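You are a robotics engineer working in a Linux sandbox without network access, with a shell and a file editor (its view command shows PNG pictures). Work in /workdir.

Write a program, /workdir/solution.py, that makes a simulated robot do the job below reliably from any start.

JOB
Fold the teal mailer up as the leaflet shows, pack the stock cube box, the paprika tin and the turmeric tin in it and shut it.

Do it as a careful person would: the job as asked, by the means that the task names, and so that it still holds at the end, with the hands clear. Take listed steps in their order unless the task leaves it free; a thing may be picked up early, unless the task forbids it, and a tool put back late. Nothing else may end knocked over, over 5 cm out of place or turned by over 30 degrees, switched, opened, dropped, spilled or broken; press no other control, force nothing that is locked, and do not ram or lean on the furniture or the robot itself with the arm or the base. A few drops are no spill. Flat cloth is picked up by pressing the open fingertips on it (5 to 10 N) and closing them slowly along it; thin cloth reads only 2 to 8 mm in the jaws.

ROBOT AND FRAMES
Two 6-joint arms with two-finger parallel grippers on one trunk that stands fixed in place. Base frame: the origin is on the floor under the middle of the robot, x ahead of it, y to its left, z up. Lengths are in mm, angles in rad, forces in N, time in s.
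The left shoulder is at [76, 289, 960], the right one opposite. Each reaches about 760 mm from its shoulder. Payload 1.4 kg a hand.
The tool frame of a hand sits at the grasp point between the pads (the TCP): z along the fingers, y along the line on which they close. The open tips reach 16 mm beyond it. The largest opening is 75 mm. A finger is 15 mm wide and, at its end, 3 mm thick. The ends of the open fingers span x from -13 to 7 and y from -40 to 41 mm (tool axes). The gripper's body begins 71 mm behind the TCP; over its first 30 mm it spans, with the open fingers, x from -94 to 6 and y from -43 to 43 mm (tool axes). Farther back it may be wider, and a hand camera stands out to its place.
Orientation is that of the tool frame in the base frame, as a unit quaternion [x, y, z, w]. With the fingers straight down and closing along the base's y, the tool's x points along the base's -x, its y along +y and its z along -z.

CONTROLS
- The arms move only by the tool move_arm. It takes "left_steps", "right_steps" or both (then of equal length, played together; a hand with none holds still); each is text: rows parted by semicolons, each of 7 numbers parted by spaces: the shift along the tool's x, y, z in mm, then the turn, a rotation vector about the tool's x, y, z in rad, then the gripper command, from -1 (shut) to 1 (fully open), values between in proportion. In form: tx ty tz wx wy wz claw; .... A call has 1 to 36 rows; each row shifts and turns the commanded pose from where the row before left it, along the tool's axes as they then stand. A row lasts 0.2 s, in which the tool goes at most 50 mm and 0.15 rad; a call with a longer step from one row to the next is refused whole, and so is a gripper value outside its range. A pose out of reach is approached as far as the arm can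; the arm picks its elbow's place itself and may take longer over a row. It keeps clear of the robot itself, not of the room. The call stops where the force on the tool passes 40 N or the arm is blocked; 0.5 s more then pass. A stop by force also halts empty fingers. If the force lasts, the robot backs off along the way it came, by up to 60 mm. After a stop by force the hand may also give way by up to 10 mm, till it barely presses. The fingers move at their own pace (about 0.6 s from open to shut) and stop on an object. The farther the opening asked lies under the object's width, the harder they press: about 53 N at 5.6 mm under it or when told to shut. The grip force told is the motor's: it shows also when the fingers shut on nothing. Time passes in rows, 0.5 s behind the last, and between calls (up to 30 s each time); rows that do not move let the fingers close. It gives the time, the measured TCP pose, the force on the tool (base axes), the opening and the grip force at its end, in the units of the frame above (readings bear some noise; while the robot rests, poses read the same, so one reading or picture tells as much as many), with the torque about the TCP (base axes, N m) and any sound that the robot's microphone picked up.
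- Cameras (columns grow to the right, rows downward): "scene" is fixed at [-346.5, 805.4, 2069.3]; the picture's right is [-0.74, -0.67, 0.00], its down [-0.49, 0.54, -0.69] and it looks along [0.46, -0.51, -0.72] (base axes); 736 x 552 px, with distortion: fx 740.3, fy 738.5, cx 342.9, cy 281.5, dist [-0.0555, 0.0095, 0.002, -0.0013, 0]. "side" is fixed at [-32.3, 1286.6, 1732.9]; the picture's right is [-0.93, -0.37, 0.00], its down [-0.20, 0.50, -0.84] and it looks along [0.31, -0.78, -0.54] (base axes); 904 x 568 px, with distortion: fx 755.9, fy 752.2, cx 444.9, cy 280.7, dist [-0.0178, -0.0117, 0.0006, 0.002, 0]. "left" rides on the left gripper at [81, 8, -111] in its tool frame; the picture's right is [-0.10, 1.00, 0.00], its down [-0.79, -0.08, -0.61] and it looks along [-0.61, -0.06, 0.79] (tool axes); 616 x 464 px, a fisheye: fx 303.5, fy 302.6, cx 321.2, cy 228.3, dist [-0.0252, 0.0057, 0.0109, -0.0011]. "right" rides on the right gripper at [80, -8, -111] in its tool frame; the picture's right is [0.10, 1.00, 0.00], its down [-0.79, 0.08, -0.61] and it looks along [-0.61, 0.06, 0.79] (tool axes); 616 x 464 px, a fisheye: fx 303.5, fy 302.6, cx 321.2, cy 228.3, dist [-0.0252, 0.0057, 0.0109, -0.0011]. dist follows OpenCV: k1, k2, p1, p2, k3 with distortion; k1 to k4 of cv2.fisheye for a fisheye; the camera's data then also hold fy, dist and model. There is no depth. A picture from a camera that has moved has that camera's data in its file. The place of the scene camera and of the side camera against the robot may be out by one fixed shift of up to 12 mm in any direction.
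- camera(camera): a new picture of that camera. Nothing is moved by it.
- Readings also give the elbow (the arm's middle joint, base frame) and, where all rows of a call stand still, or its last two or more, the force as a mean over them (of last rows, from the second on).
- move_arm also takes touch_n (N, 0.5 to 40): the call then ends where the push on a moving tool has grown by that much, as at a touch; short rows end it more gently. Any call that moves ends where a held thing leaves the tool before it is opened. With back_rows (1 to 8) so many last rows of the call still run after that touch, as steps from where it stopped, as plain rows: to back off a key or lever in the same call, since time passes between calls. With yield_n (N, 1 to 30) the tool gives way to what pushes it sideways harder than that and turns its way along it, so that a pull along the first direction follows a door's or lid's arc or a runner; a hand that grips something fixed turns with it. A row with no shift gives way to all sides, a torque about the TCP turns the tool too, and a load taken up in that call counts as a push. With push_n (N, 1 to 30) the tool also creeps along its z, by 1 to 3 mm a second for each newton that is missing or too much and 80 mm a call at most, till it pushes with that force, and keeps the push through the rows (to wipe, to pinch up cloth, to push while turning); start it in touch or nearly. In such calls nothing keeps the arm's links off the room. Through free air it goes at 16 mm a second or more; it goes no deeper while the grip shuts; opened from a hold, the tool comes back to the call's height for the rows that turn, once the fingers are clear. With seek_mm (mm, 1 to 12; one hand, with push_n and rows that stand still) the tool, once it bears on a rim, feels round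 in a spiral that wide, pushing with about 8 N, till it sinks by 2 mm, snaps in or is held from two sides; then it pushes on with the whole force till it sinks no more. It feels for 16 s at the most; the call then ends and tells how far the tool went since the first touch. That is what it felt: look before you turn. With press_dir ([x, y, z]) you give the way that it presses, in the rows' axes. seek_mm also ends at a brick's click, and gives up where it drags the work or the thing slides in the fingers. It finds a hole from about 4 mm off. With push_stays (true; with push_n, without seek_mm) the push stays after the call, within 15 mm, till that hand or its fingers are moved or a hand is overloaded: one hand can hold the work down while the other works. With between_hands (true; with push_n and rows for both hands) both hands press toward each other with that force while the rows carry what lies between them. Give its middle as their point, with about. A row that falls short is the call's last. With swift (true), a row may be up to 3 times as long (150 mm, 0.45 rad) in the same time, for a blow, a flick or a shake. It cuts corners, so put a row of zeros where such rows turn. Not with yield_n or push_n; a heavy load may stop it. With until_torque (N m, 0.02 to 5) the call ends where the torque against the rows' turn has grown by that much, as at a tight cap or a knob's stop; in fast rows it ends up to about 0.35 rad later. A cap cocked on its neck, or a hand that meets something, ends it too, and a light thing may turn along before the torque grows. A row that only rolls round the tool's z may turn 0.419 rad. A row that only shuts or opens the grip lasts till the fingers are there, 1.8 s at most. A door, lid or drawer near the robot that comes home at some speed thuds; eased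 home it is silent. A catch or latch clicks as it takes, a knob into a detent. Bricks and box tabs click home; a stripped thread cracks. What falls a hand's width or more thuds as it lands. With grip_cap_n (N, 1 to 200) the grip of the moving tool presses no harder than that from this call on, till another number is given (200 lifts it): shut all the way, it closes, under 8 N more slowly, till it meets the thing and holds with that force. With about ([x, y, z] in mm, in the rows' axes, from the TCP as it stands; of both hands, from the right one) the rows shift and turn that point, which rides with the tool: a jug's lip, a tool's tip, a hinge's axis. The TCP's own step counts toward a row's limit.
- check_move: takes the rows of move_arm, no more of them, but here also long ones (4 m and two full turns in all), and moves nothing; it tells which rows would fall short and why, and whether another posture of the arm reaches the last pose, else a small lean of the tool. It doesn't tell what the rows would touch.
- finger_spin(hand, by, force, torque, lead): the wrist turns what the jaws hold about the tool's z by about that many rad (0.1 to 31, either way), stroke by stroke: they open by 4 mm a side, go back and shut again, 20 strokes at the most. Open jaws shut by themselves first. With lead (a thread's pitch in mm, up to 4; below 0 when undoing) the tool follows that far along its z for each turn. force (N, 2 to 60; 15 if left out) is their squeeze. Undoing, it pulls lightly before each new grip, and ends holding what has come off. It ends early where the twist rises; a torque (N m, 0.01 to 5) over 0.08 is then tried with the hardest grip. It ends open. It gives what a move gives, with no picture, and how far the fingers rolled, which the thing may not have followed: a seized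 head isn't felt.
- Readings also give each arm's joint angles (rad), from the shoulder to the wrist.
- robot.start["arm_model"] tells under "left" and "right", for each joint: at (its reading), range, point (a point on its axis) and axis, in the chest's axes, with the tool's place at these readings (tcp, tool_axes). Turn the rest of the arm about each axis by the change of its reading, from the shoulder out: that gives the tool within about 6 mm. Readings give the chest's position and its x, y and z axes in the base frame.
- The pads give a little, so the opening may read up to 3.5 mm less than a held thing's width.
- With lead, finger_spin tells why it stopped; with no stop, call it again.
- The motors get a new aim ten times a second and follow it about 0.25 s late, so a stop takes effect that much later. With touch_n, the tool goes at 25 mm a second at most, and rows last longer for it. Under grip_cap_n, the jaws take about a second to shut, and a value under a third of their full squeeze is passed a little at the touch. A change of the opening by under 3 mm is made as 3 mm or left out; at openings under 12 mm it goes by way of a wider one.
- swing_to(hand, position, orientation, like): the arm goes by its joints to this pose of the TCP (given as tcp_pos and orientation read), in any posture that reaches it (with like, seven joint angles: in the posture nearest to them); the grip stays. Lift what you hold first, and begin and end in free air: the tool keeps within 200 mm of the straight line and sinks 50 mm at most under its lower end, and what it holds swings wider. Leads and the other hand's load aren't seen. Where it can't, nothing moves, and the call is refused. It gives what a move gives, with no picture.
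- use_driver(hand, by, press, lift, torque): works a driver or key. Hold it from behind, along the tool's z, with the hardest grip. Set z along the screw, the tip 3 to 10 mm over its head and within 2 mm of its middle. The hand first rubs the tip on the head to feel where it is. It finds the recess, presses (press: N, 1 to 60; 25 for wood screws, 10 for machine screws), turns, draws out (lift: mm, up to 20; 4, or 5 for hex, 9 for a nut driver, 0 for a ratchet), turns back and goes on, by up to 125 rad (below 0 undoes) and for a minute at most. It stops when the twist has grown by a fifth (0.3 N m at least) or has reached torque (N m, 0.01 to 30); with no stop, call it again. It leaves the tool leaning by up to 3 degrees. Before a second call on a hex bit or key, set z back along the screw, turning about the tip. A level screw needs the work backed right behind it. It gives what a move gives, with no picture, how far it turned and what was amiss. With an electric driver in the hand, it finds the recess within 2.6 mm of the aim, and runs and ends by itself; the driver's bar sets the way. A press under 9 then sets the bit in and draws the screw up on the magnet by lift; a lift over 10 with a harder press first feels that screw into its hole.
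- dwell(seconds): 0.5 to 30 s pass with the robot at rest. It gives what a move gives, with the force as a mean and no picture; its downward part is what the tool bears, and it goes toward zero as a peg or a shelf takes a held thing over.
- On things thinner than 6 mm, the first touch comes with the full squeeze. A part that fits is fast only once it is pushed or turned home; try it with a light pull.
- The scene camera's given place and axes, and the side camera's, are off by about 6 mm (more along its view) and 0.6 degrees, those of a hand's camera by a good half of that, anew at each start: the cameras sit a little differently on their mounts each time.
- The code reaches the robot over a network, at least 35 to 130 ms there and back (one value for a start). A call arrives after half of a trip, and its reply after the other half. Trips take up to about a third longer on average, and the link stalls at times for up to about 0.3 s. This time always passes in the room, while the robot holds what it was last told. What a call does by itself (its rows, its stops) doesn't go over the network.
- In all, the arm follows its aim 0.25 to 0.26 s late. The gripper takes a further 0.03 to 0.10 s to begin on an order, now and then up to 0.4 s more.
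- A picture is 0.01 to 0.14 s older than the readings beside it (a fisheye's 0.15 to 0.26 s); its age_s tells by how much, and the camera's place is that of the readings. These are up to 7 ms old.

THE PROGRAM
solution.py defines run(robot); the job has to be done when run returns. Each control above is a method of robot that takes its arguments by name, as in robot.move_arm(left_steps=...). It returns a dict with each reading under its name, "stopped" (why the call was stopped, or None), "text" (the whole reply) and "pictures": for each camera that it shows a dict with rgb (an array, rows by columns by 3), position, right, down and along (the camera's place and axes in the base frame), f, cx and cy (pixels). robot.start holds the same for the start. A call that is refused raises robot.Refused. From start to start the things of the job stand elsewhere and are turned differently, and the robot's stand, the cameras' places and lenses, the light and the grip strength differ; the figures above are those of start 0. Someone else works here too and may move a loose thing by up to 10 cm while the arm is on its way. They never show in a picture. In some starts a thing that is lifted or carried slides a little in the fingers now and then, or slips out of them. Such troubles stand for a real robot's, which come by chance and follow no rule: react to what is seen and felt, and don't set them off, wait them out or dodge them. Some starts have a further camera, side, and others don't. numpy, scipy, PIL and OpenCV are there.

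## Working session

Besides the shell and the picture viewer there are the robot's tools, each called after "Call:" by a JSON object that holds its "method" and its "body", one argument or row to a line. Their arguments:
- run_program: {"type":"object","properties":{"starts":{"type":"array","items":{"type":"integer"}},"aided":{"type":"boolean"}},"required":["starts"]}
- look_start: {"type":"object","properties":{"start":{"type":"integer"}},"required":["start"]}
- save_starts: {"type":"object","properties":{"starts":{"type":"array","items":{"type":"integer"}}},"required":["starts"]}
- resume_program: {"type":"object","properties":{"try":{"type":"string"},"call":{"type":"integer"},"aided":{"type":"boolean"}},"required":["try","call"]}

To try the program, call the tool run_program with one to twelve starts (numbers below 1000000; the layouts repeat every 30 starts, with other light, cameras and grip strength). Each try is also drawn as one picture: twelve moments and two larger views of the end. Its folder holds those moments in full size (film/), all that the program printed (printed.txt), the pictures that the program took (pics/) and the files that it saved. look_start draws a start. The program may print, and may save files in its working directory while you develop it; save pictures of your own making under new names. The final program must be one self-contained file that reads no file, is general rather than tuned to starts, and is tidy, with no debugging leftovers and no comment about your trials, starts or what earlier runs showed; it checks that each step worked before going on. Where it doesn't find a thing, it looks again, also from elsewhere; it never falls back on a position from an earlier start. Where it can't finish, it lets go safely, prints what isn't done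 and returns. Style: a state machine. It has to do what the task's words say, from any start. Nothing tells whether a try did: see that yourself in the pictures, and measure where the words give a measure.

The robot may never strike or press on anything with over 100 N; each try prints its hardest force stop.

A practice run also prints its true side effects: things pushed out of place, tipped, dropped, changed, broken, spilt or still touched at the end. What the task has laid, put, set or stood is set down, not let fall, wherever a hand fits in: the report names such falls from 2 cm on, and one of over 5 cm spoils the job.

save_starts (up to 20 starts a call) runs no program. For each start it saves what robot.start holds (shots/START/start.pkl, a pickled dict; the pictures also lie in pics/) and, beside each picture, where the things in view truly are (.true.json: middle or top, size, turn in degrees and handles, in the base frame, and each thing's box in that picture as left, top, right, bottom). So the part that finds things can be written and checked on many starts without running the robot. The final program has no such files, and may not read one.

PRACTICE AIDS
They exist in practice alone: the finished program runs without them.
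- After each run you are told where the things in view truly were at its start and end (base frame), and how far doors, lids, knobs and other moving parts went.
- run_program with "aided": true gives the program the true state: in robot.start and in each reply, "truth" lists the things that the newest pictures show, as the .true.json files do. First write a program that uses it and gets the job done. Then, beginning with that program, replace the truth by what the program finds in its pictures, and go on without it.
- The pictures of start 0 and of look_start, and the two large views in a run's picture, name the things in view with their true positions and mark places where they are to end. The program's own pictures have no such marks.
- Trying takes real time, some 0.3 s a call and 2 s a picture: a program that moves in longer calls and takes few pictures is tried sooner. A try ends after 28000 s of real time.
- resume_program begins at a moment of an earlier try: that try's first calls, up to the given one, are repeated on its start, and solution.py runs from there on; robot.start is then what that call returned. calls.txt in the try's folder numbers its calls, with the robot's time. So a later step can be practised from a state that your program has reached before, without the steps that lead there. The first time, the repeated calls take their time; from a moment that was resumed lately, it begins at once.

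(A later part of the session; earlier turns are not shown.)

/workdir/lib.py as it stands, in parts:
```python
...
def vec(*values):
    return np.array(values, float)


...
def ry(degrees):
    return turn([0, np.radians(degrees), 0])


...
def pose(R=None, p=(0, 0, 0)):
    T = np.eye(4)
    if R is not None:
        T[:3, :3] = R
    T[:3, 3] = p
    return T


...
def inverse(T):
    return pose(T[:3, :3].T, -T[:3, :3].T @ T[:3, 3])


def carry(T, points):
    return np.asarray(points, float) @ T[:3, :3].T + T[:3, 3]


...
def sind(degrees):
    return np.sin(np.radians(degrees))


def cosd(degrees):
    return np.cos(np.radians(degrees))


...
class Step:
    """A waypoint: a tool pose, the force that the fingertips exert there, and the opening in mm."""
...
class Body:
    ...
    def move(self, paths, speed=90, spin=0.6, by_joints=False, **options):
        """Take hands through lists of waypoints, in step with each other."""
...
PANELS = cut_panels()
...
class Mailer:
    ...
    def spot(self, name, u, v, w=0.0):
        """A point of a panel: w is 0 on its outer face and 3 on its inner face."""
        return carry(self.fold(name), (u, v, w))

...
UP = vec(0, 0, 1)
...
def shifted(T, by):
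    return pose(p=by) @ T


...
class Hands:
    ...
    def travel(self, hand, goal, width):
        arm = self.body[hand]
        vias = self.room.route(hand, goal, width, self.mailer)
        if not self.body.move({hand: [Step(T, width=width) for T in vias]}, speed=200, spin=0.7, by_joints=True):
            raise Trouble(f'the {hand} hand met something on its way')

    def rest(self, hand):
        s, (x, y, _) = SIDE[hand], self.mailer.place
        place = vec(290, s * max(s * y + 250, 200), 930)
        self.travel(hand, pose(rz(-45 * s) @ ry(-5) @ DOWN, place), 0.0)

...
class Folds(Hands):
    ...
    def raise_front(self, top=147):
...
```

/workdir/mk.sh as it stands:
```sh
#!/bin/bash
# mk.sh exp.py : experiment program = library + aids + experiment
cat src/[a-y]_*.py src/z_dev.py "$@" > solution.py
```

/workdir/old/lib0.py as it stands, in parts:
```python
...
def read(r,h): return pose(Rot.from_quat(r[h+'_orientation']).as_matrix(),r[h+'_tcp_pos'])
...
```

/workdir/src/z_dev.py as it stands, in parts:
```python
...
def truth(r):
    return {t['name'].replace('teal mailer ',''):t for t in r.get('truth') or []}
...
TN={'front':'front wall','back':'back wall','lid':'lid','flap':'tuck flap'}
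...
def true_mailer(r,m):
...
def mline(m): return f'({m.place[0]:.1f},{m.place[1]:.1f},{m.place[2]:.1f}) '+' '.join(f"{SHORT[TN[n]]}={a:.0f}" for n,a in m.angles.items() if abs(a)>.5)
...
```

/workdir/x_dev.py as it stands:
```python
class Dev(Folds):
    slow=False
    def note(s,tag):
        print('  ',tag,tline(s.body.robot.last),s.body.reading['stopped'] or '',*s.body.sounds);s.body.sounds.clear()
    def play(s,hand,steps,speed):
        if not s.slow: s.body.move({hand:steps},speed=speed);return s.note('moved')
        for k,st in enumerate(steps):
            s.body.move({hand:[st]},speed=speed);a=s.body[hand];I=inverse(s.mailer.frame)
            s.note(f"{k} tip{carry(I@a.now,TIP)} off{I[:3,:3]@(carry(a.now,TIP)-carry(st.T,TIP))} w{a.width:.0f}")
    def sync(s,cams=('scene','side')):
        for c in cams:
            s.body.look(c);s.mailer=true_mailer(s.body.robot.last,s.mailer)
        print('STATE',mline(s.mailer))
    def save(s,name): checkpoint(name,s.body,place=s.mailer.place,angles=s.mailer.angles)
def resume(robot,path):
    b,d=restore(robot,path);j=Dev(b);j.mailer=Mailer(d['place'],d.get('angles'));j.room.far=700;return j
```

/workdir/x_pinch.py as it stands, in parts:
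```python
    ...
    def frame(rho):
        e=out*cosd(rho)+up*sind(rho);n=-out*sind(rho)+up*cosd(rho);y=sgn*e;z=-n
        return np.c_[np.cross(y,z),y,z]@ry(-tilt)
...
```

Call:
{"method": "resume_program", "body": {
  "try": "018_start11",
  "call": 40,
  "aided": true
}}

```text
start 11: the program ran to its end; ended at 115 s after 34 calls; force stops 0; side effects: none; picture: runs/022_start11/film.png
truly, at the start (base frame, mm): teal mailer middle [364.0, 84.0, 741.0], turned -96.0 degrees; stock cube box middle [683.0, -249.0, 762.0], turned -71.0 degrees; teal mailer inside top [368.0, 84.0, 743.0], turned -96.0 degrees; paprika tin middle [603.0, -277.0, 762.0], turned -71.0 degrees; turmeric tin middle [523.0, -305.0, 762.0], turned -71.0 degrees; teal mailer front wall middle [277.0, 93.0, 741.0], turned to 0.0 degrees (shut 90.0, open 0.0); teal mailer right front ear middle [265.0, -27.0, 741.0], turned to -0.0 degrees (shut 90.0, open 0.0); teal mailer right outer wall middle [351.0, -43.0, 741.0], turned to -0.0 degrees (shut 90.0, open 0.0); teal mailer right wall top middle [347.0, -75.0, 741.0], turned to 0.0 degrees (shut 90.0, open 0.0); teal mailer right inner wall middle [344.0, -107.0, 741.0], turned to 0.0 degrees (shut 90.0, open 0.0); teal mailer left front ear middle [290.0, 214.0, 741.0], turned to -0.0 degrees (shut 90.0, open 0.0); teal mailer back wall middle [452.0, 75.0, 741.0], turned to -0.0 degrees (shut 90.0, open 0.0); teal mailer right back ear middle [437.0, -45.0, 741.0], turned to 0.0 degrees (shut 90.0, open 0.0); teal mailer left outer wall middle [377.0, 211.0, 741.0], turned to -0.0 degrees (shut 90.0, open 0.0); teal mailer left wall top middle [381.0, 243.0, 741.0], turned to 0.0 degrees (shut 90.0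, open 0.0); teal mailer left back ear middle [463.0, 195.0, 741.0], turned to 0.0 degrees (shut 90.0, open 0.0)
truly, at the end (base frame, mm): teal mailer middle [377.0, 96.0, 741.0], turned -98.0 degrees; stock cube box middle [683.0, -249.0, 762.0], turned -71.0 degrees; teal mailer inside top [381.0, 96.0, 743.0], turned -98.0 degrees; paprika tin middle [603.0, -277.0, 762.0], turned -71.0 degrees; turmeric tin middle [523.0, -305.0, 762.0], turned -71.0 degrees; teal mailer left front ear middle [308.0, 228.0, 744.0], turned to 0.0 degrees (shut 90.0, open 0.0); teal mailer right inner wall middle [352.0, -94.0, 742.0], turned to -0.0 degrees (shut 90.0, open 0.0); teal mailer left inner wall middle [403.0, 286.0, 742.0], turned to -0.0 degrees (shut 90.0, open 0.0); teal mailer left wall top middle [399.0, 255.0, 742.0], turned to -0.0 degrees (shut 90.0, open 0.0); teal mailer right wall top middle [356.0, -62.0, 742.0], turned to -0.0 degrees (shut 90.0, open 0.0); teal mailer left outer wall middle [394.0, 223.0, 742.0], turned to 0.2 degrees (shut 90.0, open 0.0); teal mailer right outer wall middle [361.0, -30.0, 742.0], turned to 0.1 degrees (shut 90.0, open 0.0); teal mailer right front ear middle [276.0, -12.0, 744.0], turned to -0.0 degrees (shut 90.0, open 0.0); teal mailer right back ear middle [447.0, -35.0, 742.0], turned to 0.1 degrees (shut 90.0, open 0.0); teal mailer left back ear middle [479.0, 205.0, 742.0], turned to 0.0 degrees (shut 90.0, open 0.0); teal mailer front wall middle [291.0, 108.0, 744.0], turned to 4.4 degrees (shut 90.0, open 0.0)
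truly, parts that move: teal mailer front wall turns from 90 (shut) to 0 (open) degrees: 0 at the start, 0 to 4.4 on the way, 4.4 at the end; teal mailer right front ear turns from 90 (shut) to 0 (open) degrees: -0 at the start, -0 to -0 on the way, -0 at the end; teal mailer right outer wall turns from 90 (shut) to 0 (open) degrees: -0 at the start, -0 to 0.2 on the way, 0.1 at the end; teal mailer right wall top turns from 90 (shut) to 0 (open) degrees: 0 at the start, 0 to 0 on the way, -0 at the end; teal mailer right inner wall turns from 90 (shut) to 0 (open) degrees: 0 at the start, 0 to 0 on the way, -0 at the end; teal mailer left front ear turns from 90 (shut) to 0 (open) degrees: -0 at the start, -0 to -0 on the way, 0 at the end; teal mailer back wall turns from 90 (shut) to 0 (open) degrees: -0 at the start, -0 to 0.1 on the way, 0 at the end; teal mailer right back ear turns from 90 (shut) to 0 (open) degrees: 0 at the start, 0 to 0.1 on the way, 0.1 at the end
STATE (375.9,95.4,-6.6) 
pinch front 1 {'tilt': np.float64(0.17872641497960456)} 6.9910636792510195
   lifted M(375,96,742,-7,t0) F=2.6 
   held M(375,96,741,-7,t0) F=2.6 
STATE (375.3,95.4,-6.6) F=3
plan {'heading': -88, 'back': -18, 'left': 11, 'end back': -16, 'end left': 22, 'v': 52, 'hold u': 23, 'hold v': -45, 'hold heading': 65, 'hold back': 0, 'hold left': -34} 7.5
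   0 tip[-133.    53.     9.6] off[-3.4  1.9 -1. ] w0 M(375,95,741,-7,t0) F=2.6 
   1 tip[-132.5   54.1    2.7] off[-5.   2.9  0.1] w0 M(375,95,741,-7,t0) F=2.6 
   2 tip[-119.7   55.1    3.5] off[-0.2  3.9  0.9] w0 M(377,96,741,-8,t0) F=2.7 
   3 tip[-103.4   46.9   22.5] off[15.1 -4.3  9.8] w0 M(377,96,741,-8,t0) F=4.4 
   4 tip[-98.8  49.6  38.4] off[12.7 -1.5  7.4] w0 M(377,96,741,-8,t0) F=4.4 
   5 tip[-87.7  52.4  38.3] off[-1.4  1.2 -0.6] w0 M(377,96,741,-8,t0) F=4.4 
   6 tip[-74.1  49.5  46.5] off[-0.4 -1.6  1. ] w0 M(377,96,741,-8,t0) F=4.4 
   7 tip[-61.3  50.9  47. ] off[-1.7 -0.3 -0.9] w0 M(377,96,741,-8,t0) F=4.4 
   8 tip[-47.   50.8  44.7] off[-1.1 -0.4 -1.3] w0 M(377,96,741,-8,t0) F=4.4 
   9 tip[-35.7  51.1  38.2] off[-2.5 -0.1 -1.9] w0 M(377,96,741,-8,t0) F=4.4 
   10 tip[-26.4  51.8  28.7] off[-3.7  0.6 -1.6] w0 M(377,96,741,-8,t0) F=4.4 
   held M(377,96,741,-8,t0) F=4.4 
   0 tip[-33.9  51.9  40.8] off[-0.7  0.7  0.7] w0 M(377,96,741,-8,t0) F=4.4 
   1 tip[-47.3  50.7  46.5] off[-1.4 -0.5  0.5] w0 M(377,96,741,-8,t0) F=4.4 
   2 tip[-60.6  51.7  49.1] off[-1.   0.5  1.2] w0 M(377,96,741,-8,t0) F=4.4 
   3 tip[-81.   52.4  49.7] off[-1.3  1.3  0.3] w0 M(377,96,741,-8,t0) F=4.4 
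   4 tip[-84.4  63.8 106. ] off[0.3 2.6 1.5] w0 M(377,96,741,-8,t0) F=4.4 
STATE (377.1,96.5,-7.5) F=4
STATE (377.0,96.6,-7.6) F=4
CHECKPOINT front call 74
```

```bash
cd /workdir; cat > x_pin2.py <<'E'
def trial(j,hand,name,at,length,behind,F,N,share,tilt=0,drop=4,top=15,way=1,spin=.5,times=(0,1,1,2),hinge_of=None,flatten=True,shutrows=5):
    b=j.body;m=j.mailer;hinge=m.frame@PANELS[hinge_of or name][1];out=hinge[:3,0]
    crease=hinge[:3,3]+hinge[:3,1]*(hinge[:3,1]@(m.spot('floor',*at)-hinge[:3,3]));pin=crease-behind*out+1.5*UP;wide=min(75.,length+behind+6);W=length+behind-9
    def placed(roll,width):
        edge=out*cosd(roll)+UP*sind(roll);y,z=way*edge,out*sind(roll)-UP*cosd(roll);R=np.c_[np.cross(y,z),y,z]@ry(-tilt)
        return pose(R,pin-3*out*(roll>0)-R@vec(6 if tilt>0 else -5 if tilt<0 else 0,-way*(width/2+3*(roll>0)),16))
    def lifted(a,force,w=W):
        dx=length*cosd(a)+1.5*sind(a)+behind;dy=length*sind(a)-1.5*cosd(a)-1.5;width=np.hypot(dx,dy)
        return Step(placed(np.degrees(np.arctan2(dy,dx)),width),-force*UP,w,-way*width/2)
    sl=-np.degrees(drop/wide);seat=placed(sl,wide)
    j.travel(hand,shifted(seat,25*UP),wide)
    b.move({hand:[shifted(seat,4*UP),Step(seat,-N*UP,wide,-way*wide*share)]},speed=60,grip_cap_n=200)
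    S=Step(placed(sl,length+behind),-N*UP,W,-way*wide*share);b.move({hand:[S]*shutrows},grip_cap_n=F)
    I=inverse(m.frame);a=b[hand];wd=a.width
    zs=[carry(I@a.now,(0,sg*way*wd/2,16))[2] for sg in(-1,1)]
    s=f'F{F} N{N} sh{share} t{tilt} d{drop} | w{wd:.1f} f{b.reading[hand+"_grasp_force"]:.0f} z{np.array(zs)} |'
    b.move({hand:[lifted(x,N) for x in np.linspace(top/3,top,3)]},spin=spin)
    ang=lambda r:sum(truth(r)[TN[n]]['now'] for n in {name,hinge_of or name} if TN[n] in truth(r))
    for t in times:
        r=b.robot.dwell(seconds=t) if t else b.robot.last
        s+=f' {ang(r):.1f}/{r[hand+"_gripper_width"]:.1f}'
    lo=lifted(top*.4,8);fr=Step(lo.T,-8*UP,wide,lo.push[3]);b.move({hand:[lo,fr,fr,Step(shifted(fr.T,25*UP))]},spin=.6,grip_cap_n=200)
    s+=f' set {ang(b.robot.last):.1f}'
    if flatten:
        T=shifted(placed(0,wide),-10*out);b.move({hand:[shifted(T,25*UP),shifted(T,5*UP),Step(T,-15*UP)]+[Step(T,-15*UP)]*8+[shifted(T,25*UP)]},speed=60);s+=f' flat {ang(b.robot.last):.1f}'
    j.mailer=true_mailer(b.robot.last,m);print(s,j.mailer.place)
E
cat > e.py <<'E'
def run(robot):
    j=resume(robot,'018_start11/ck_drag.pkl');j.sync()
    for F,N,sh,t,d in((10,22,.35,0,4),(10,22,0,0,4),(14,28,0,0,4),(14,28,.2,0,4),(7,22,0,0,4),(10,22,0,15,4),(14,28,0,15,4),(14,28,0,-15,4),(18,32,0,0,3),(10,22,.35,0,4),(10,22,0,0,3),(14,28,0,25,3)):
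        trial(j,'left','front',(-59,55),57,8,F,N,sh,t,d)
E
./mk.sh x_dev.py x_pin2.py e.py
```

```text
(no output)
```

Call:
{"method": "resume_program", "body": {
  "try": "018_start11",
  "call": 40,
  "aided": true
}}

```text
start 11: the program crashed; ended at 153 s after 47 calls; force stops 2, the hardest at 40 N; side effects: none; picture: runs/023_start11/film.png
truly, at the start (base frame, mm): teal mailer middle [364.0, 84.0, 741.0], turned -96.0 degrees; stock cube box middle [683.0, -249.0, 762.0], turned -71.0 degrees; teal mailer inside top [368.0, 84.0, 743.0], turned -96.0 degrees; paprika tin middle [603.0, -277.0, 762.0], turned -71.0 degrees; turmeric tin middle [523.0, -305.0, 762.0], turned -71.0 degrees; teal mailer front wall middle [277.0, 93.0, 741.0], turned to 0.0 degrees (shut 90.0, open 0.0); teal mailer right front ear middle [265.0, -27.0, 741.0], turned to -0.0 degrees (shut 90.0, open 0.0); teal mailer right outer wall middle [351.0, -43.0, 741.0], turned to -0.0 degrees (shut 90.0, open 0.0); teal mailer right wall top middle [347.0, -75.0, 741.0], turned to 0.0 degrees (shut 90.0, open 0.0); teal mailer right inner wall middle [344.0, -107.0, 741.0], turned to 0.0 degrees (shut 90.0, open 0.0); teal mailer left front ear middle [290.0, 214.0, 741.0], turned to -0.0 degrees (shut 90.0, open 0.0); teal mailer back wall middle [452.0, 75.0, 741.0], turned to -0.0 degrees (shut 90.0, open 0.0); teal mailer right back ear middle [437.0, -45.0, 741.0], turned to 0.0 degrees (shut 90.0, open 0.0); teal mailer left outer wall middle [377.0, 211.0, 741.0], turned to -0.0 degrees (shut 90.0, open 0.0); teal mailer left wall top middle [381.0, 243.0, 741.0], turned to 0.0 degrees (shut 90.0, open 0.0); teal mailer left back ear middle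 [463.0, 195.0, 741.0], turned to 0.0 degrees (shut 90.0, open 0.0)
truly, at the end (base frame, mm): teal mailer middle [381.0, 96.0, 742.0], turned -98.0 degrees; stock cube box middle [683.0, -249.0, 762.0], turned -71.0 degrees; teal mailer inside top [385.0, 95.0, 743.0], turned -98.0 degrees; paprika tin middle [603.0, -277.0, 762.0], turned -71.0 degrees; turmeric tin middle [523.0, -305.0, 762.0], turned -71.0 degrees; teal mailer front wall middle [295.0, 108.0, 744.0], turned to 5.1 degrees (shut 90.0, open 0.0); teal mailer left front ear middle [313.0, 228.0, 744.0], turned to 0.1 degrees (shut 90.0, open 0.0); teal mailer left outer wall middle [399.0, 222.0, 742.0], turned to 0.2 degrees (shut 90.0, open 0.0); teal mailer left wall top middle [404.0, 254.0, 742.0], turned to -0.0 degrees (shut 90.0, open 0.0); teal mailer left inner wall middle [408.0, 286.0, 742.0], turned to -0.0 degrees (shut 90.0, open 0.0); teal mailer back wall middle [469.0, 83.0, 742.0], turned to -0.1 degrees (shut 90.0, open 0.0); teal mailer left back ear middle [484.0, 203.0, 742.0], turned to 0.0 degrees (shut 90.0, open 0.0); teal mailer right front ear middle [279.0, -12.0, 744.0], turned to 0.0 degrees (shut 90.0, open 0.0); teal mailer right outer wall middle [364.0, -30.0, 742.0], turned to 0.1 degrees (shut 90.0, open 0.0); teal mailer right wall top middle [359.0, -62.0, 742.0], turned to -0.1 degrees (shut 90.0, open 0.0); teal mailer right back ear middle [450.0, -36.0, 742.0], turned to 0.2 degrees (shut 90.0, open 0.0)
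truly, parts that move: teal mailer front wall turns from 90 (shut) to 0 (open) degrees: 0 at the start, 0 to 19.5 on the way, 5.1 at the end; teal mailer right front ear turns from 90 (shut) to 0 (open) degrees: -0 at the start, -0 to -0 on the way, 0 at the end; teal mailer right outer wall turns from 90 (shut) to 0 (open) degrees: -0 at the start, -0 to 0.2 on the way, 0.1 at the end; teal mailer right wall top turns from 90 (shut) to 0 (open) degrees: 0 at the start, -0.1 to 0 on the way, -0.1 at the end; teal mailer right inner wall turns from 90 (shut) to 0 (open) degrees: 0 at the start, 0 to 0 on the way, 0 at the end; teal mailer left front ear turns from 90 (shut) to 0 (open) degrees: -0 at the start, -0 to 0.1 on the way, 0.1 at the end; teal mailer back wall turns from 90 (shut) to 0 (open) degrees: -0 at the start, -0.4 to -0 on the way, -0.1 at the end; teal mailer right back ear turns from 90 (shut) to 0 (open) degrees: 0 at the start, 0 to 0.2 on the way, 0.2 at the end
STATE (375.9,95.4,-6.6) 
F10 N22 sh0.35 t0 d4 | w67.2 f13 z[-0.8 -2.6] | 17.3/66.6 17.3/66.6 17.3/66.6 17.3/66.6 set 3.3 flat 3.3 [383.3  93.3  -7.3]
F10 N22 sh0 t0 d4 | w64.3 f9 z[ 0.7 -1.3] | 16.5/63.8 16.5/63.6 16.5/63.6 16.5/63.6 set 4.5 flat 3.4 [383.5  93.8  -7.6]
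F14 N28 sh0 t0 d4 | w65.9 f13 z[-1.7 -3.4] | 16.3/65.5 16.3/65.5 16.3/65.3 16.3/65.3 set 3.3 flat 3.7 [387.1  94.1  -8.1]
F14 N28 sh0.2 t0 d4 | w66.6 f0 z[3.3 0.6] | 19.5/58.2 19.5/58.2 19.5/58.2 19.5/58.2 set 7.6 flat 5.3 [384.6  94.9  -7.9]
F7 N22 sh0 t0 d4 | w68.0 f0 z[3.3 0.9] | 15.4/60.3 15.4/60.3 15.4/60.3 15.4/60.3 set 6.6 flat 5.1 [381.4  95.8  -7.9]
Traceback (most recent call last):
  File "solution.py", line 1042, in run
    trial(j,'left','front',(-59,55),57,8,F,N,sh,t,d)
    ~~~~~^^^^^^^^^^^^^^^^^^^^^^^^^^^^^^^^^^^^^^^^^^^
  File "solution.py", line 1023, in trial
    j.travel(hand,shifted(seat,25*UP),wide)
    ~~~~~~~~^^^^^^^^^^^^^^^^^^^^^^^^^^^^^^^
  File "solution.py", line 786, in travel
    if not self.body.move({hand: [Step(T, width=width) for T in vias]}, speed=200, spin=0.7, by_joints=True):
           ~~~~~~~~~~~~~~^^^^^^^^^^^^^^^^^^^^^^^^^^^^^^^^^^^^^^^^^^^^^^^^^^^^^^^^^^^^^^^^^^^^^^^^^^^^^^^^^^^
  File "solution.py", line 424, in move
    raise Trouble(f'the {hand} hand cannot reach {np.round(goal.T[:3, 3])}')
<run_path>.Trouble: the left hand cannot reach [303. 164. 783.]
```

```bash
cd /workdir; sed -i 's/W=length+behind-9/W=length+behind-16/' x_pin2.py
python3 - <<'E'
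s=open('x_dev.py').read()
s=s.replace("w{a.width:.0f}\")","w{a.width:.0f} F{I[:3,:3]@a.force}\")")
open('x_dev.py','w').write(s)
E
cat > e.py <<'E'
def run(robot):
    j=resume(robot,'018_start11/ck_drag.pkl');j.sync()
    trial(j,'left','front',(-59,55),57,11,15,22,.1,0,4,top=28,way=-1,flatten=False,times=(0,1,3))
    j.sync(['side'])
    j.slow=True;j.raise_front();j.sync(['side']);j.rest('left');j.rest('right');j.sync();j.save('front')
E
./mk.sh x_dev.py x_pin2.py e.py
```

```text
(no output)
```

Call:
{"method": "resume_program", "body": {
  "try": "018_start11",
  "call": 40,
  "aided": true
}}

```text
start 11: the program crashed; ended at 77 s after 11 calls; force stops 0; side effects: none; picture: runs/024_start11/film.png
truly, at the start (base frame, mm): teal mailer middle [364.0, 84.0, 741.0], turned -96.0 degrees; stock cube box middle [683.0, -249.0, 762.0], turned -71.0 degrees; teal mailer inside top [368.0, 84.0, 743.0], turned -96.0 degrees; paprika tin middle [603.0, -277.0, 762.0], turned -71.0 degrees; turmeric tin middle [523.0, -305.0, 762.0], turned -71.0 degrees; teal mailer front wall middle [277.0, 93.0, 741.0], turned to 0.0 degrees (shut 90.0, open 0.0); teal mailer right front ear middle [265.0, -27.0, 741.0], turned to -0.0 degrees (shut 90.0, open 0.0); teal mailer right outer wall middle [351.0, -43.0, 741.0], turned to -0.0 degrees (shut 90.0, open 0.0); teal mailer right wall top middle [347.0, -75.0, 741.0], turned to 0.0 degrees (shut 90.0, open 0.0); teal mailer right inner wall middle [344.0, -107.0, 741.0], turned to 0.0 degrees (shut 90.0, open 0.0); teal mailer left front ear middle [290.0, 214.0, 741.0], turned to -0.0 degrees (shut 90.0, open 0.0); teal mailer back wall middle [452.0, 75.0, 741.0], turned to -0.0 degrees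 (shut 90.0, open 0.0); teal mailer right back ear middle [437.0, -45.0, 741.0], turned to 0.0 degrees (shut 90.0, open 0.0); teal mailer left outer wall middle [377.0, 211.0, 741.0], turned to -0.0 degrees (shut 90.0, open 0.0); teal mailer left wall top middle [381.0, 243.0, 741.0], turned to 0.0 degrees (shut 90.0, open 0.0); teal mailer left back ear middle [463.0, 195.0, 741.0], turned to 0.0 degrees (shut 90.0, open 0.0)
truly, at the end (base frame, mm): teal mailer middle [376.0, 96.0, 742.0], turned -97.0 degrees; stock cube box middle [683.0, -249.0, 762.0], turned -71.0 degrees; teal mailer inside top [380.0, 95.0, 743.0], turned -97.0 degrees; paprika tin middle [603.0, -277.0, 762.0], turned -71.0 degrees; turmeric tin middle [523.0, -305.0, 762.0], turned -71.0 degrees; teal mailer front wall middle [289.0, 106.0, 745.0], turned to 7.1 degrees (shut 90.0, open 0.0); teal mailer left front ear middle [304.0, 226.0, 745.0], turned to 0.0 degrees (shut 90.0, open 0.0); teal mailer right outer wall middle [361.0, -31.0, 742.0], turned to 0.1 degrees (shut 90.0, open 0.0); teal mailer right back ear middle [448.0, -34.0, 742.0], turned to 0.0 degrees (shut 90.0, open 0.0); teal mailer left outer wall middle [390.0, 222.0, 742.0], turned to 0.1 degrees (shut 90.0, open 0.0); teal mailer right wall top middle [358.0, -63.0, 742.0], turned to -0.0 degrees (shut 90.0, open 0.0); teal mailer back wall middle [463.0, 86.0, 742.0], turned to -0.0 degrees (shut 90.0, open 0.0); teal mailer left wall top middle [394.0, 254.0, 742.0], turned to -0.0 degrees (shut 90.0, open 0.0); teal mailer right inner wall middle [354.0, -95.0, 742.0], turned to -0.0 degrees (shut 90.0, open 0.0); teal mailer right front ear middle [276.0, -15.0, 745.0], turned to 0.0 degrees (shut 90.0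, open 0.0); teal mailer right lid wing middle [538.0, -32.0, 741.0], turned to -0.0 degrees (shut 90.0, open 0.0)
truly, parts that move: teal mailer front wall turns from 90 (shut) to 0 (open) degrees: 0 at the start, 0 to 7.1 on the way, 7.1 at the end; teal mailer right front ear turns from 90 (shut) to 0 (open) degrees: -0 at the start, -0 to -0 on the way, 0 at the end; teal mailer right outer wall turns from 90 (shut) to 0 (open) degrees: -0 at the start, -0 to 0.1 on the way, 0.1 at the end; teal mailer right wall top turns from 90 (shut) to 0 (open) degrees: 0 at the start, 0 to 0 on the way, -0 at the end; teal mailer right inner wall turns from 90 (shut) to 0 (open) degrees: 0 at the start, 0 to 0 on the way, -0 at the end; teal mailer left front ear turns from 90 (shut) to 0 (open) degrees: -0 at the start, -0 to -0 on the way, 0 at the end; teal mailer back wall turns from 90 (shut) to 0 (open) degrees: -0 at the start, -0 to -0 on the way, -0 at the end; teal mailer right back ear turns from 90 (shut) to 0 (open) degrees: 0 at the start, 0 to 0 on the way, 0 at the end
STATE (375.9,95.4,-6.6) 
F15 N22 sh0.1 t0 d4 | w67.8 f11 z[ 1.2 -0.7] | 7.1/59.2 7.1/52.5 7.1/52.5 set 7.1 [375.7  95.6  -6.4]
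STATE (375.7,95.6,-6.4) F=7
plan {'heading': -83, 'back': -22, 'left': 17, 'end back': -15, 'end left': 20, 'v': 51, 'hold u': 25, 'hold v': -44, 'hold heading': 69, 'hold back': -1, 'hold left': -36} 7.1
Traceback (most recent call last):
  File "solution.py", line 1043, in run
    j.slow=True;j.raise_front();j.sync(['side']);j.rest('left');j.rest('right');j.sync();j.save('front')
                ~~~~~~~~~~~~~^^
  File "solution.py", line 927, in raise_front
    self.fold('left', build, free, 8)
    ~~~~~~~~~^^^^^^^^^^^^^^^^^^^^^^^^
  File "solution.py", line 817, in fold
    self.travel(other, down[0].T, 0.0)
    ~~~~~~~~~~~^^^^^^^^^^^^^^^^^^^^^^^
  File "solution.py", line 786, in travel
    if not self.body.move({hand: [Step(T, width=width) for T in vias]}, speed=200, spin=0.7, by_joints=True):
           ~~~~~~~~~~~~~~^^^^^^^^^^^^^^^^^^^^^^^^^^^^^^^^^^^^^^^^^^^^^^^^^^^^^^^^^^^^^^^^^^^^^^^^^^^^^^^^^^^
  File "solution.py", line 427, in move
    return self.play(rows, **options)
           ~~~~~~~~~^^^^^^^^^^^^^^^^^
  File "solution.py", line 400, in play
    raise Trouble(short[0])
<run_path>.Trouble: right hand out of reach, approached as far as the arm can: row 12 (row 12: the arm would meet the other arm; short by 15.0 mm and 0.035 rad)
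```

```bash
cd /workdir; sed -i "s/    j.sync(\['side'\])$/    j.rest('left');j.sync(['side']);j.save('set')/" e.py; cat e.py
./mk.sh x_dev.py x_pin2.py e.py
```

```text
def run(robot):
    j=resume(robot,'018_start11/ck_drag.pkl');j.sync()
    trial(j,'left','front',(-59,55),57,11,15,22,.1,0,4,top=28,way=-1,flatten=False,times=(0,1,3))
    j.rest('left');j.sync(['side']);j.save('set')
    j.slow=True;j.raise_front();j.sync(['side']);j.rest('left');j.rest('right');j.sync();j.save('front')
```

Call:
{"method": "resume_program", "body": {
  "try": "018_start11",
  "call": 40,
  "aided": true
}}

```text
start 11: the program ran to its end; ended at 117 s after 37 calls; force stops 1, the hardest at 40 N; side effects: none; picture: runs/025_start11/film.png
truly, at the start (base frame, mm): teal mailer middle [364.0, 84.0, 741.0], turned -96.0 degrees; stock cube box middle [683.0, -249.0, 762.0], turned -71.0 degrees; teal mailer inside top [368.0, 84.0, 743.0], turned -96.0 degrees; paprika tin middle [603.0, -277.0, 762.0], turned -71.0 degrees; turmeric tin middle [523.0, -305.0, 762.0], turned -71.0 degrees; teal mailer front wall middle [277.0, 93.0, 741.0], turned to 0.0 degrees (shut 90.0, open 0.0); teal mailer right front ear middle [265.0, -27.0, 741.0], turned to -0.0 degrees (shut 90.0, open 0.0); teal mailer right outer wall middle [351.0, -43.0, 741.0], turned to -0.0 degrees (shut 90.0, open 0.0); teal mailer right wall top middle [347.0, -75.0, 741.0], turned to 0.0 degrees (shut 90.0, open 0.0); teal mailer right inner wall middle [344.0, -107.0, 741.0], turned to 0.0 degrees (shut 90.0, open 0.0); teal mailer left front ear middle [290.0, 214.0, 741.0], turned to -0.0 degrees (shut 90.0, open 0.0); teal mailer back wall middle [452.0, 75.0, 741.0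], turned to -0.0 degrees (shut 90.0, open 0.0); teal mailer right back ear middle [437.0, -45.0, 741.0], turned to 0.0 degrees (shut 90.0, open 0.0); teal mailer left outer wall middle [377.0, 211.0, 741.0], turned to -0.0 degrees (shut 90.0, open 0.0); teal mailer left wall top middle [381.0, 243.0, 741.0], turned to 0.0 degrees (shut 90.0, open 0.0); teal mailer left back ear middle [463.0, 195.0, 741.0], turned to 0.0 degrees (shut 90.0, open 0.0)
truly, at the end (base frame, mm): teal mailer middle [384.0, 96.0, 741.0], turned -99.0 degrees; stock cube box middle [683.0, -249.0, 762.0], turned -71.0 degrees; teal mailer inside top [388.0, 95.0, 743.0], turned -99.0 degrees; paprika tin middle [603.0, -277.0, 762.0], turned -71.0 degrees; turmeric tin middle [523.0, -305.0, 762.0], turned -71.0 degrees; teal mailer left front ear middle [318.0, 229.0, 744.0], turned to 0.0 degrees (shut 90.0, open 0.0); teal mailer left inner wall middle [415.0, 285.0, 742.0], turned to -0.0 degrees (shut 90.0, open 0.0); teal mailer right inner wall middle [353.0, -93.0, 742.0], turned to -0.0 degrees (shut 90.0, open 0.0); teal mailer left wall top middle [410.0, 254.0, 742.0], turned to -0.0 degrees (shut 90.0, open 0.0); teal mailer left outer wall middle [404.0, 222.0, 742.0], turned to 0.0 degrees (shut 90.0, open 0.0); teal mailer right wall top middle [358.0, -62.0, 742.0], turned to -0.0 degrees (shut 90.0, open 0.0); teal mailer right outer wall middle [363.0, -30.0, 742.0], turned to 0.0 degrees (shut 90.0, open 0.0); teal mailer right front ear middle [279.0, -9.0, 744.0], turned to 0.0 degrees (shut 90.0, open 0.0); teal mailer front wall middle [297.0, 110.0, 745.0], turned to 6.1 degrees (shut 90.0, open 0.0); teal mailer right back ear middle [450.0, -38.0, 742.0],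 turned to 0.0 degrees (shut 90.0, open 0.0); teal mailer left back ear middle [489.0, 201.0, 742.0], turned to 0.0 degrees (shut 90.0, open 0.0)
truly, parts that move: teal mailer front wall turns from 90 (shut) to 0 (open) degrees: 0 at the start, 0 to 6.1 on the way, 6.1 at the end; teal mailer right front ear turns from 90 (shut) to 0 (open) degrees: -0 at the start, -0 to -0 on the way, 0 at the end; teal mailer right outer wall turns from 90 (shut) to 0 (open) degrees: -0 at the start, -0 to 0.1 on the way, 0 at the end; teal mailer right wall top turns from 90 (shut) to 0 (open) degrees: 0 at the start, 0 to 0 on the way, -0 at the end; teal mailer right inner wall turns from 90 (shut) to 0 (open) degrees: 0 at the start, 0 to 0 on the way, -0 at the end; teal mailer left front ear turns from 90 (shut) to 0 (open) degrees: -0 at the start, -0 to -0 on the way, 0 at the end; teal mailer back wall turns from 90 (shut) to 0 (open) degrees: -0 at the start, -0 to -0 on the way, 0 at the end; teal mailer right back ear turns from 90 (shut) to 0 (open) degrees: 0 at the start, 0 to 0 on the way, 0 at the end
STATE (375.9,95.4,-6.6) 
F15 N22 sh0.1 t0 d4 | w67.8 f14 z[ 1.2 -0.8] | 4.9/53.5 4.9/53.5 4.9/53.5 set 4.9 [374.3  95.6  -6.4]
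STATE (374.3,95.7,-6.5) F=5
CHECKPOINT set call 51
plan {'heading': -86, 'back': -18, 'left': 14, 'end back': -13, 'end left': 21, 'v': 52, 'hold u': 24, 'hold v': -43, 'hold heading': 70, 'hold back': 1, 'hold left': -33} 7.5
   0 tip[-132.    53.5    8.5] off[-2.7  1.6 -2.4] w0 F[-0.1  0.1  2.7] M(374,96,741,-6,t0) F=4.9 
   1 tip[-126.2   53.2    5.3] off[1.  1.3 2.5] w0 F[-0.  -0.8  0.4] M(378,96,742,-7,t0) F=4.9 stopped in row 1 (left hand): the force on the tool passed its limit at 40 N (the readings are from after the stop); the commanded pose is now the measured one
   2 tip[-114.8   54.4    4.4] off[4.5 2.5 1.5] w0 F[-5.4  1.5  2.3] M(382,96,741,-8,t0) F=4.3 
   3 tip[-101.9   47.4   21. ] off[15.9 -4.5  8.2] w0 F[-1.  -0.8 -1.9] M(384,96,741,-9,t0) F=6.1 
   4 tip[-101.1   49.8   33.7] off[10.2 -2.1  4.9] w0 F[-0.3 -0.8 -1.7] M(384,96,741,-9,t0) F=6.1 
   5 tip[-91.   53.3  35.3] off[-4.5  1.4 -3.6] w0 F[-2.2  0.2 -0.6] M(384,96,741,-9,t0) F=6.1 
   6 tip[-77.8  54.4  41.3] off[-4.   2.5 -4.2] w0 F[-3.5  0.6  0.6] M(384,96,741,-9,t0) F=6.1 
   7 tip[-63.5  53.9  43.5] off[-4.1  2.  -4.4] w0 F[-4.   0.6  0. ] M(384,96,741,-9,t0) F=6.1 
   8 tip[-49.8  53.3  40.6] off[-4.   1.4 -5.4] w0 F[-5.6  0.4  0.9] M(384,96,741,-9,t0) F=6.1 
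   9 tip[-35.9  53.7  36.4] off[-2.7  1.8 -3.6] w0 F[-3.3  0.1 -0.2] M(384,96,741,-9,t0) F=6.1 
   10 tip[-25.8  55.8  26.1] off[-3.1  3.9 -4.1] w0 F[-4.9  2.   2.6] M(384,96,741,-9,t0) F=6.1 
   held M(384,96,741,-9,t0) F=6.1 
   0 tip[-34.8  52.7  37.6] off[-1.6  0.8 -2.4] w0 F[ 5.5 -1.3 -2.8] M(384,96,741,-9,t0) F=6.1 
   1 tip[-49.6  53.6  43.7] off[-3.7  1.7 -2.3] w0 F[ 3.7 -0.7 -1.7] M(384,96,741,-9,t0) F=6.1 
   2 tip[-62.5  53.6  46.4] off[-3.1  1.7 -1.4] w0 F[ 2.9 -1.2 -1.3] M(384,96,741,-9,t0) F=6.1 
   3 tip[-82.1  52.1  49.1] off[-2.3  0.2 -0.3] w0 F[ 3.5 -0.7 -1.5] M(384,96,741,-9,t0) F=6.1 
   4 tip[-86.7  62.  103.6] off[-1.8  0.1 -0.9] w0 F[ 0.8 -0.9 -2.3] M(384,96,741,-9,t0) F=6.1 
STATE (383.6,96.0,-9.3) F=6
STATE (383.4,96.2,-9.3) F=6
CHECKPOINT front call 77
```

```bash
cd /workdir; cat runs/025_start11/calls.txt | sed -n '50,62p' | cut -c1-330; ls runs/025_start11/film runs/025_start11/pics
```

```text
50 70.4 s move_arm
51 70.5 s camera
52 79.7 s move_arm
53 82.0 s move_arm
54 84.7 s move_arm
55 86.3 s move_arm
56 87.2 s move_arm
57 88.2 s move_arm
58 89.2 s move_arm
59 90.1 s move_arm
60 91.3 s move_arm
61 92.2 s move_arm
62 93.2 s move_arm
runs/025_start11/film:
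00_51s.png
01_51s.png
02_57s.png
03_62s.png
04_68s.png
05_80s.png
06_90s.png
07_96s.png
08_105s.png
09_113s.png
10_117s.png
11_117s.png

runs/025_start11/pics:
052_left.json
052_left.png
053_scene.json
053_scene.png
054_side.json
054_side.png
066_side.json
066_side.png
094_side.json
094_side.png
097_scene.json
097_scene.png
098_side.json
098_side.png
```

View /workdir/runs/025_start11/film.png

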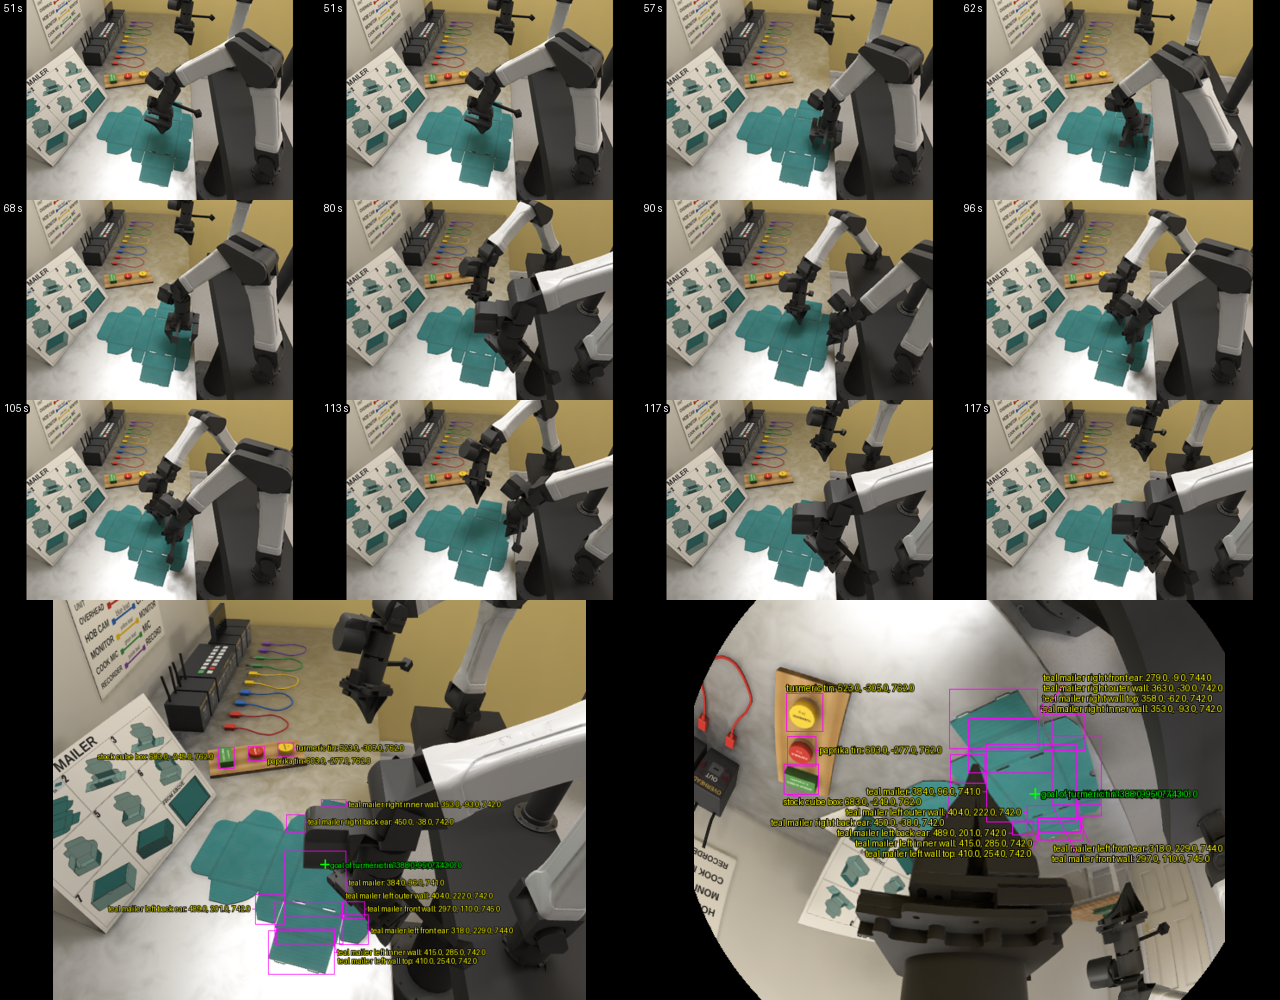

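```bash
cd /workdir; cat > x_pin3.py <<'E'
def stepped(j,hand,name,at,length,behind,F,N,tilt=0,drop=4,way=1,hinge_of=None,angles=range(8,60,4),extra=0):
    b=j.body;m=j.mailer;hinge=m.frame@PANELS[hinge_of or name][1];out=hinge[:3,0]
    crease=hinge[:3,3]+hinge[:3,1]*(hinge[:3,1]@(m.spot('floor',*at)-hinge[:3,3]));pin=crease-behind*out+1.5*UP;wide=min(75.,length+behind+6);W=length+behind-20
    def placed(roll,width):
        edge=out*cosd(roll)+UP*sind(roll);y,z=way*edge,out*sind(roll)-UP*cosd(roll);R=np.c_[np.cross(y,z),y,z]@ry(-tilt)
        return pose(R,pin-3*out*(roll>0)-R@vec(6 if tilt>0 else -5 if tilt<0 else 0,-way*(width/2+3*(roll>0)),16))
    def lifted(a,force,w=W):
        dx=length*cosd(a)+1.5*sind(a)+behind;dy=length*sind(a)-1.5*cosd(a)-1.5;width=np.hypot(dx,dy)
        return Step(placed(np.degrees(np.arctan2(dy,dx)),width),-force*UP,w,-way*width/2)
    sl=-np.degrees(drop/wide);seat=placed(sl,wide)
    j.travel(hand,shifted(seat,25*UP),wide)
    b.move({hand:shifted(seat,4*UP)},speed=60,grip_cap_n=200);b.move({hand:Step(seat,-N*UP,wide,0)},speed=15)
    S=Step(placed(sl,length+behind),-N*UP,W,-way*wide*.1);b.move({hand:[S]*5},grip_cap_n=F)
    a=b[hand];ang=lambda r:sum(truth(r)[TN[n]]['now'] for n in {name,hinge_of or name} if TN[n] in truth(r))
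    print(name,'F',F,'N',N,'tilt',tilt);last=0
    for x in [0]+list(angles):
        if x: b.move({hand:lifted(x,N)},spin=.4)
        r=b.robot.last;mm=true_mailer(r,m);H=inverse(mm.frame@PANELS[hinge_of or name][1]);P=[carry(H@a.now,(0,sg*way*a.width/2,16))[[0,2]] for sg in(-1,1)];th=ang(r)
        e=vec(cosd(th),sind(th));n=vec(-sind(th),cosd(th))
        print(f'  {x} th{th:.1f} w{a.width:.1f} f{r[hand+"_grasp_force"]:.0f} in{P[0]} out(r,n){vec(P[1]@e,P[1]@n)} F{(H[:3,:3]@a.force)[[0,2]]}',r['stopped'] or '')
        if th<last-3: break
        last=th
    T=a.meant;b.move({hand:[Step(T,-5*UP,wide,-way*30)]*2+[Step(shifted(T,35*UP))]},grip_cap_n=200);j.mailer=true_mailer(b.robot.last,m);print('  ',mline(j.mailer))
E
cat > e.py <<'E'
def run(robot):
    j=resume(robot,'018_start11/ck_drag.pkl');j.sync()
    stepped(j,'left','front',(-59,55),57,11,12,22,way=-1)
    stepped(j,'left','left inner',(0,160),59.3,10,12,22,way=1,hinge_of='left top')
    stepped(j,'left','left wing',(187,87),49,15,12,22,tilt=20,way=1)
    j.rest('left');j.sync(['side']);j.save('set')
E
./mk.sh x_dev.py x_pin3.py e.py
```

```text
(no output)
```

Call:
{"method": "resume_program", "body": {
  "try": "018_start11",
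  "call": 40,
  "aided": true
}}

```text
start 11: the program crashed; ended at 108 s after 47 calls; force stops 0; side effects: kit box left dust is still touched; picture: runs/026_start11/film.png
truly, at the start (base frame, mm): teal mailer middle [364.0, 84.0, 741.0], turned -96.0 degrees; stock cube box middle [683.0, -249.0, 762.0], turned -71.0 degrees; teal mailer inside top [368.0, 84.0, 743.0], turned -96.0 degrees; paprika tin middle [603.0, -277.0, 762.0], turned -71.0 degrees; turmeric tin middle [523.0, -305.0, 762.0], turned -71.0 degrees; teal mailer front wall middle [277.0, 93.0, 741.0], turned to 0.0 degrees (shut 90.0, open 0.0); teal mailer right front ear middle [265.0, -27.0, 741.0], turned to -0.0 degrees (shut 90.0, open 0.0); teal mailer right outer wall middle [351.0, -43.0, 741.0], turned to -0.0 degrees (shut 90.0, open 0.0); teal mailer right wall top middle [347.0, -75.0, 741.0], turned to 0.0 degrees (shut 90.0, open 0.0); teal mailer right inner wall middle [344.0, -107.0, 741.0], turned to 0.0 degrees (shut 90.0, open 0.0); teal mailer left front ear middle [290.0, 214.0, 741.0], turned to -0.0 degrees (shut 90.0, open 0.0); teal mailer back wall middle [452.0, 75.0, 741.0], turned to -0.0 degrees (shut 90.0, open 0.0); teal mailer right back ear middle [437.0, -45.0, 741.0], turned to 0.0 degrees (shut 90.0, open 0.0); teal mailer left outer wall middle [377.0, 211.0, 741.0], turned to -0.0 degrees (shut 90.0, open 0.0); teal mailer left wall top middle [381.0, 243.0, 741.0], turned to 0.0 degrees (shut 90.0, open 0.0); teal mailer left back ear middle [463.0, 195.0, 741.0], turned to 0.0 degrees (shut 90.0, open 0.0)
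truly, at the end (base frame, mm): teal mailer middle [374.0, 92.0, 742.0], turned -95.0 degrees; stock cube box middle [683.0, -249.0, 762.0], turned -71.0 degrees; teal mailer inside top [378.0, 91.0, 743.0], turned -95.0 degrees; paprika tin middle [603.0, -277.0, 762.0], turned -71.0 degrees; turmeric tin middle [523.0, -305.0, 762.0], turned -71.0 degrees; teal mailer left lid wing middle [558.0, 178.0, 757.0], turned to 45.4 degrees (shut 90.0, open 0.0); teal mailer lid middle [547.0, 76.0, 741.0], turned to 0.1 degrees (shut 90.0, open 0.0); teal mailer left back ear middle [471.0, 205.0, 742.0], turned to 0.3 degrees (shut 90.0, open 0.0); teal mailer tuck flap middle [630.0, 69.0, 742.0], turned to 0.3 degrees (shut 90.0, open 0.0); teal mailer back wall middle [461.0, 84.0, 742.0], turned to -0.2 degrees (shut 90.0, open 0.0); teal mailer left outer wall middle [385.0, 219.0, 742.0], turned to 0.2 degrees (shut 90.0, open 0.0); teal mailer left wall top middle [388.0, 251.0, 742.0], turned to -0.0 degrees (shut 90.0, open 0.0); teal mailer right lid wing middle [539.0, -32.0, 742.0], turned to 0.1 degrees (shut 90.0, open 0.0); teal mailer left inner wall middle [390.0, 281.0, 751.0], turned to 19.2 degrees (shut 90.0, open 0.0); teal mailer right back ear middle [449.0, -37.0, 742.0], turned to 0.1 degrees (shut 90.0, open 0.0); mailer leaflet middle [822.0, 67.0, 873.0], turned -105.0 degrees
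truly, parts that move: teal mailer front wall turns from 90 (shut) to 0 (open) degrees: 0 at the start, 0 to 25.3 on the way, 6.3 at the end; teal mailer right front ear turns from 90 (shut) to 0 (open) degrees: -0 at the start, -0 to -0 on the way, 0 at the end; teal mailer right outer wall turns from 90 (shut) to 0 (open) degrees: -0 at the start, -0 to -0 on the way, 0 at the end; teal mailer right wall top turns from 90 (shut) to 0 (open) degrees: 0 at the start, 0 to 0 on the way, -0 at the end; teal mailer right inner wall turns from 90 (shut) to 0 (open) degrees: 0 at the start, 0 to 0 on the way, 0 at the end; teal mailer left front ear turns from 90 (shut) to 0 (open) degrees: -0 at the start, -0 to -0 on the way, 0 at the end; teal mailer back wall turns from 90 (shut) to 0 (open) degrees: -0 at the start, -0.2 to -0 on the way, -0.2 at the end; teal mailer right back ear turns from 90 (shut) to 0 (open) degrees: 0 at the start, 0 to 0.1 on the way, 0.1 at the end
] out(r,n)[63.8 -4.6] F[ 1.4 15.6] 
  16 th17.4 w70.1 f7 in[-6.7 -0.4] out(r,n)[63.3 -4.9] F[ 1.3 17.2] 
  20 th21.7 w65.1 f7 in[-2.7 -0.6] out(r,n)[62.1 -5.5] F[ 3.3 16.5] 
  24 th24.2 w58.4 f7 in[ 4.  -0.5] out(r,n)[61.8 -5.9] F[ 3.1 15.5] 
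  28 th28.4 w57.8 f12 in[ 4.1 -0.5] out(r,n)[61.  -6.8] F[ 2.8 16.4] 
  32 th32.6 w57.3 f11 in[4.4 0.1] out(r,n)[60.9 -7. ] F[ 3.6 17.3] 
  36 th36.5 w57.1 f9 in[4.4 0.1] out(r,n)[60.5 -7.5] F[ 2.6 15.1] 
  40 th39.9 w56.9 f8 in[ 4.6 -0.1] out(r,n)[60.1 -8.2] F[ 3.2 15.8] 
  44 th41.5 w51.7 f12 in[9.2 1.7] out(r,n)[59.7 -7.3] F[ 2.8 12.1] 
  48 th44.7 w51.7 f13 in[9.5 1.7] out(r,n)[59.6 -7.8] F[ 4.8 15.1] 
  52 th48.4 w51.4 f11 in[8.9 2.1] out(r,n)[58.8 -7.6] F[ 4.1 13.1] 
  56 th52.1 w51.0 f9 in[9.6 2.6] out(r,n)[58.9 -8.3] F[ 4.4 13.1] 
   (372.4,89.0,-5.4) F=6 iL=19
left wing F 12 N 22 tilt 20
  0 th0.5 w60.3 f10 in[-11.2  -2.4] out(r,n)[49.  -5.1] F[ 3.4 23.5] 
  8 th7.4 w59.8 f8 in[-11.   -3.9] out(r,n)[48.2 -6.4] F[ 1.9 23.3] 
  12 th11.8 w59.6 f8 in[-11.4  -3.2] out(r,n)[47.6 -5.8] F[ 2.8 23.7] 
  16 th16.6 w58.6 f11 in[-11.7  -3.3] out(r,n)[46.2 -5.8] F[ 2.5 22.5] 
  20 th20.8 w58.2 f9 in[-12.1  -3.4] out(r,n)[45.2 -5.9] F[ 2.  22.9] 
  24 th25.0 w58.0 f7 in[-12.5  -3.2] out(r,n)[44.7 -5.5] F[ 2.1 22.6] 
  28 th29.0 w54.6 f8 in[-9.1 -2.7] out(r,n)[44.8 -5.3] F[ 0.1 20.8] 
  32 th29.8 w46.2 f6 in[-0.7 -2.4] out(r,n)[44.3 -4.9] F[ 2.1 20.7] 
  36 th32.3 w46.0 f6 in[-1.6 -2.2] out(r,n)[43.3 -4.1] F[ 1.9 21. ] 
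  40 th35.6 w46.0 f6 in[-1.8 -2.1] out(r,n)[43.2 -3.7] F[ 4.9 20.1] 
  44 th39.0 w45.8 f5 in[-2.4 -1.6] out(r,n)[42.9 -3. ] F[-1.2 19.7] 
  48 th42.1 w44.9 f12 in[-1.2 -1.9] out(r,n)[42.6 -3.6] F[ 3.6 19.2] 
  52 th45.4 w44.5 f8 in[-1.6 -1.1] out(r,n)[42.5 -2.6] F[ 3.4 17.7] 
Traceback (most recent call last):
  File "solution.py", line 1040, in run
    stepped(j,'left','left wing',(187,87),49,15,12,22,tilt=20,way=1)
    ~~~~~~~^^^^^^^^^^^^^^^^^^^^^^^^^^^^^^^^^^^^^^^^^^^^^^^^^^^^^^^^^
  File "solution.py", line 1029, in stepped
    if x: b.move({hand:lifted(x,N)},spin=.4)
          ~~~~~~^^^^^^^^^^^^^^^^^^^^^^^^^^^^
  File "solution.py", line 424, in move
    raise Trouble(f'the {hand} hand cannot reach {np.round(goal.T[:3, 3])}')
<run_path>.Trouble: the left hand cannot reach [566. 153. 777.]
```

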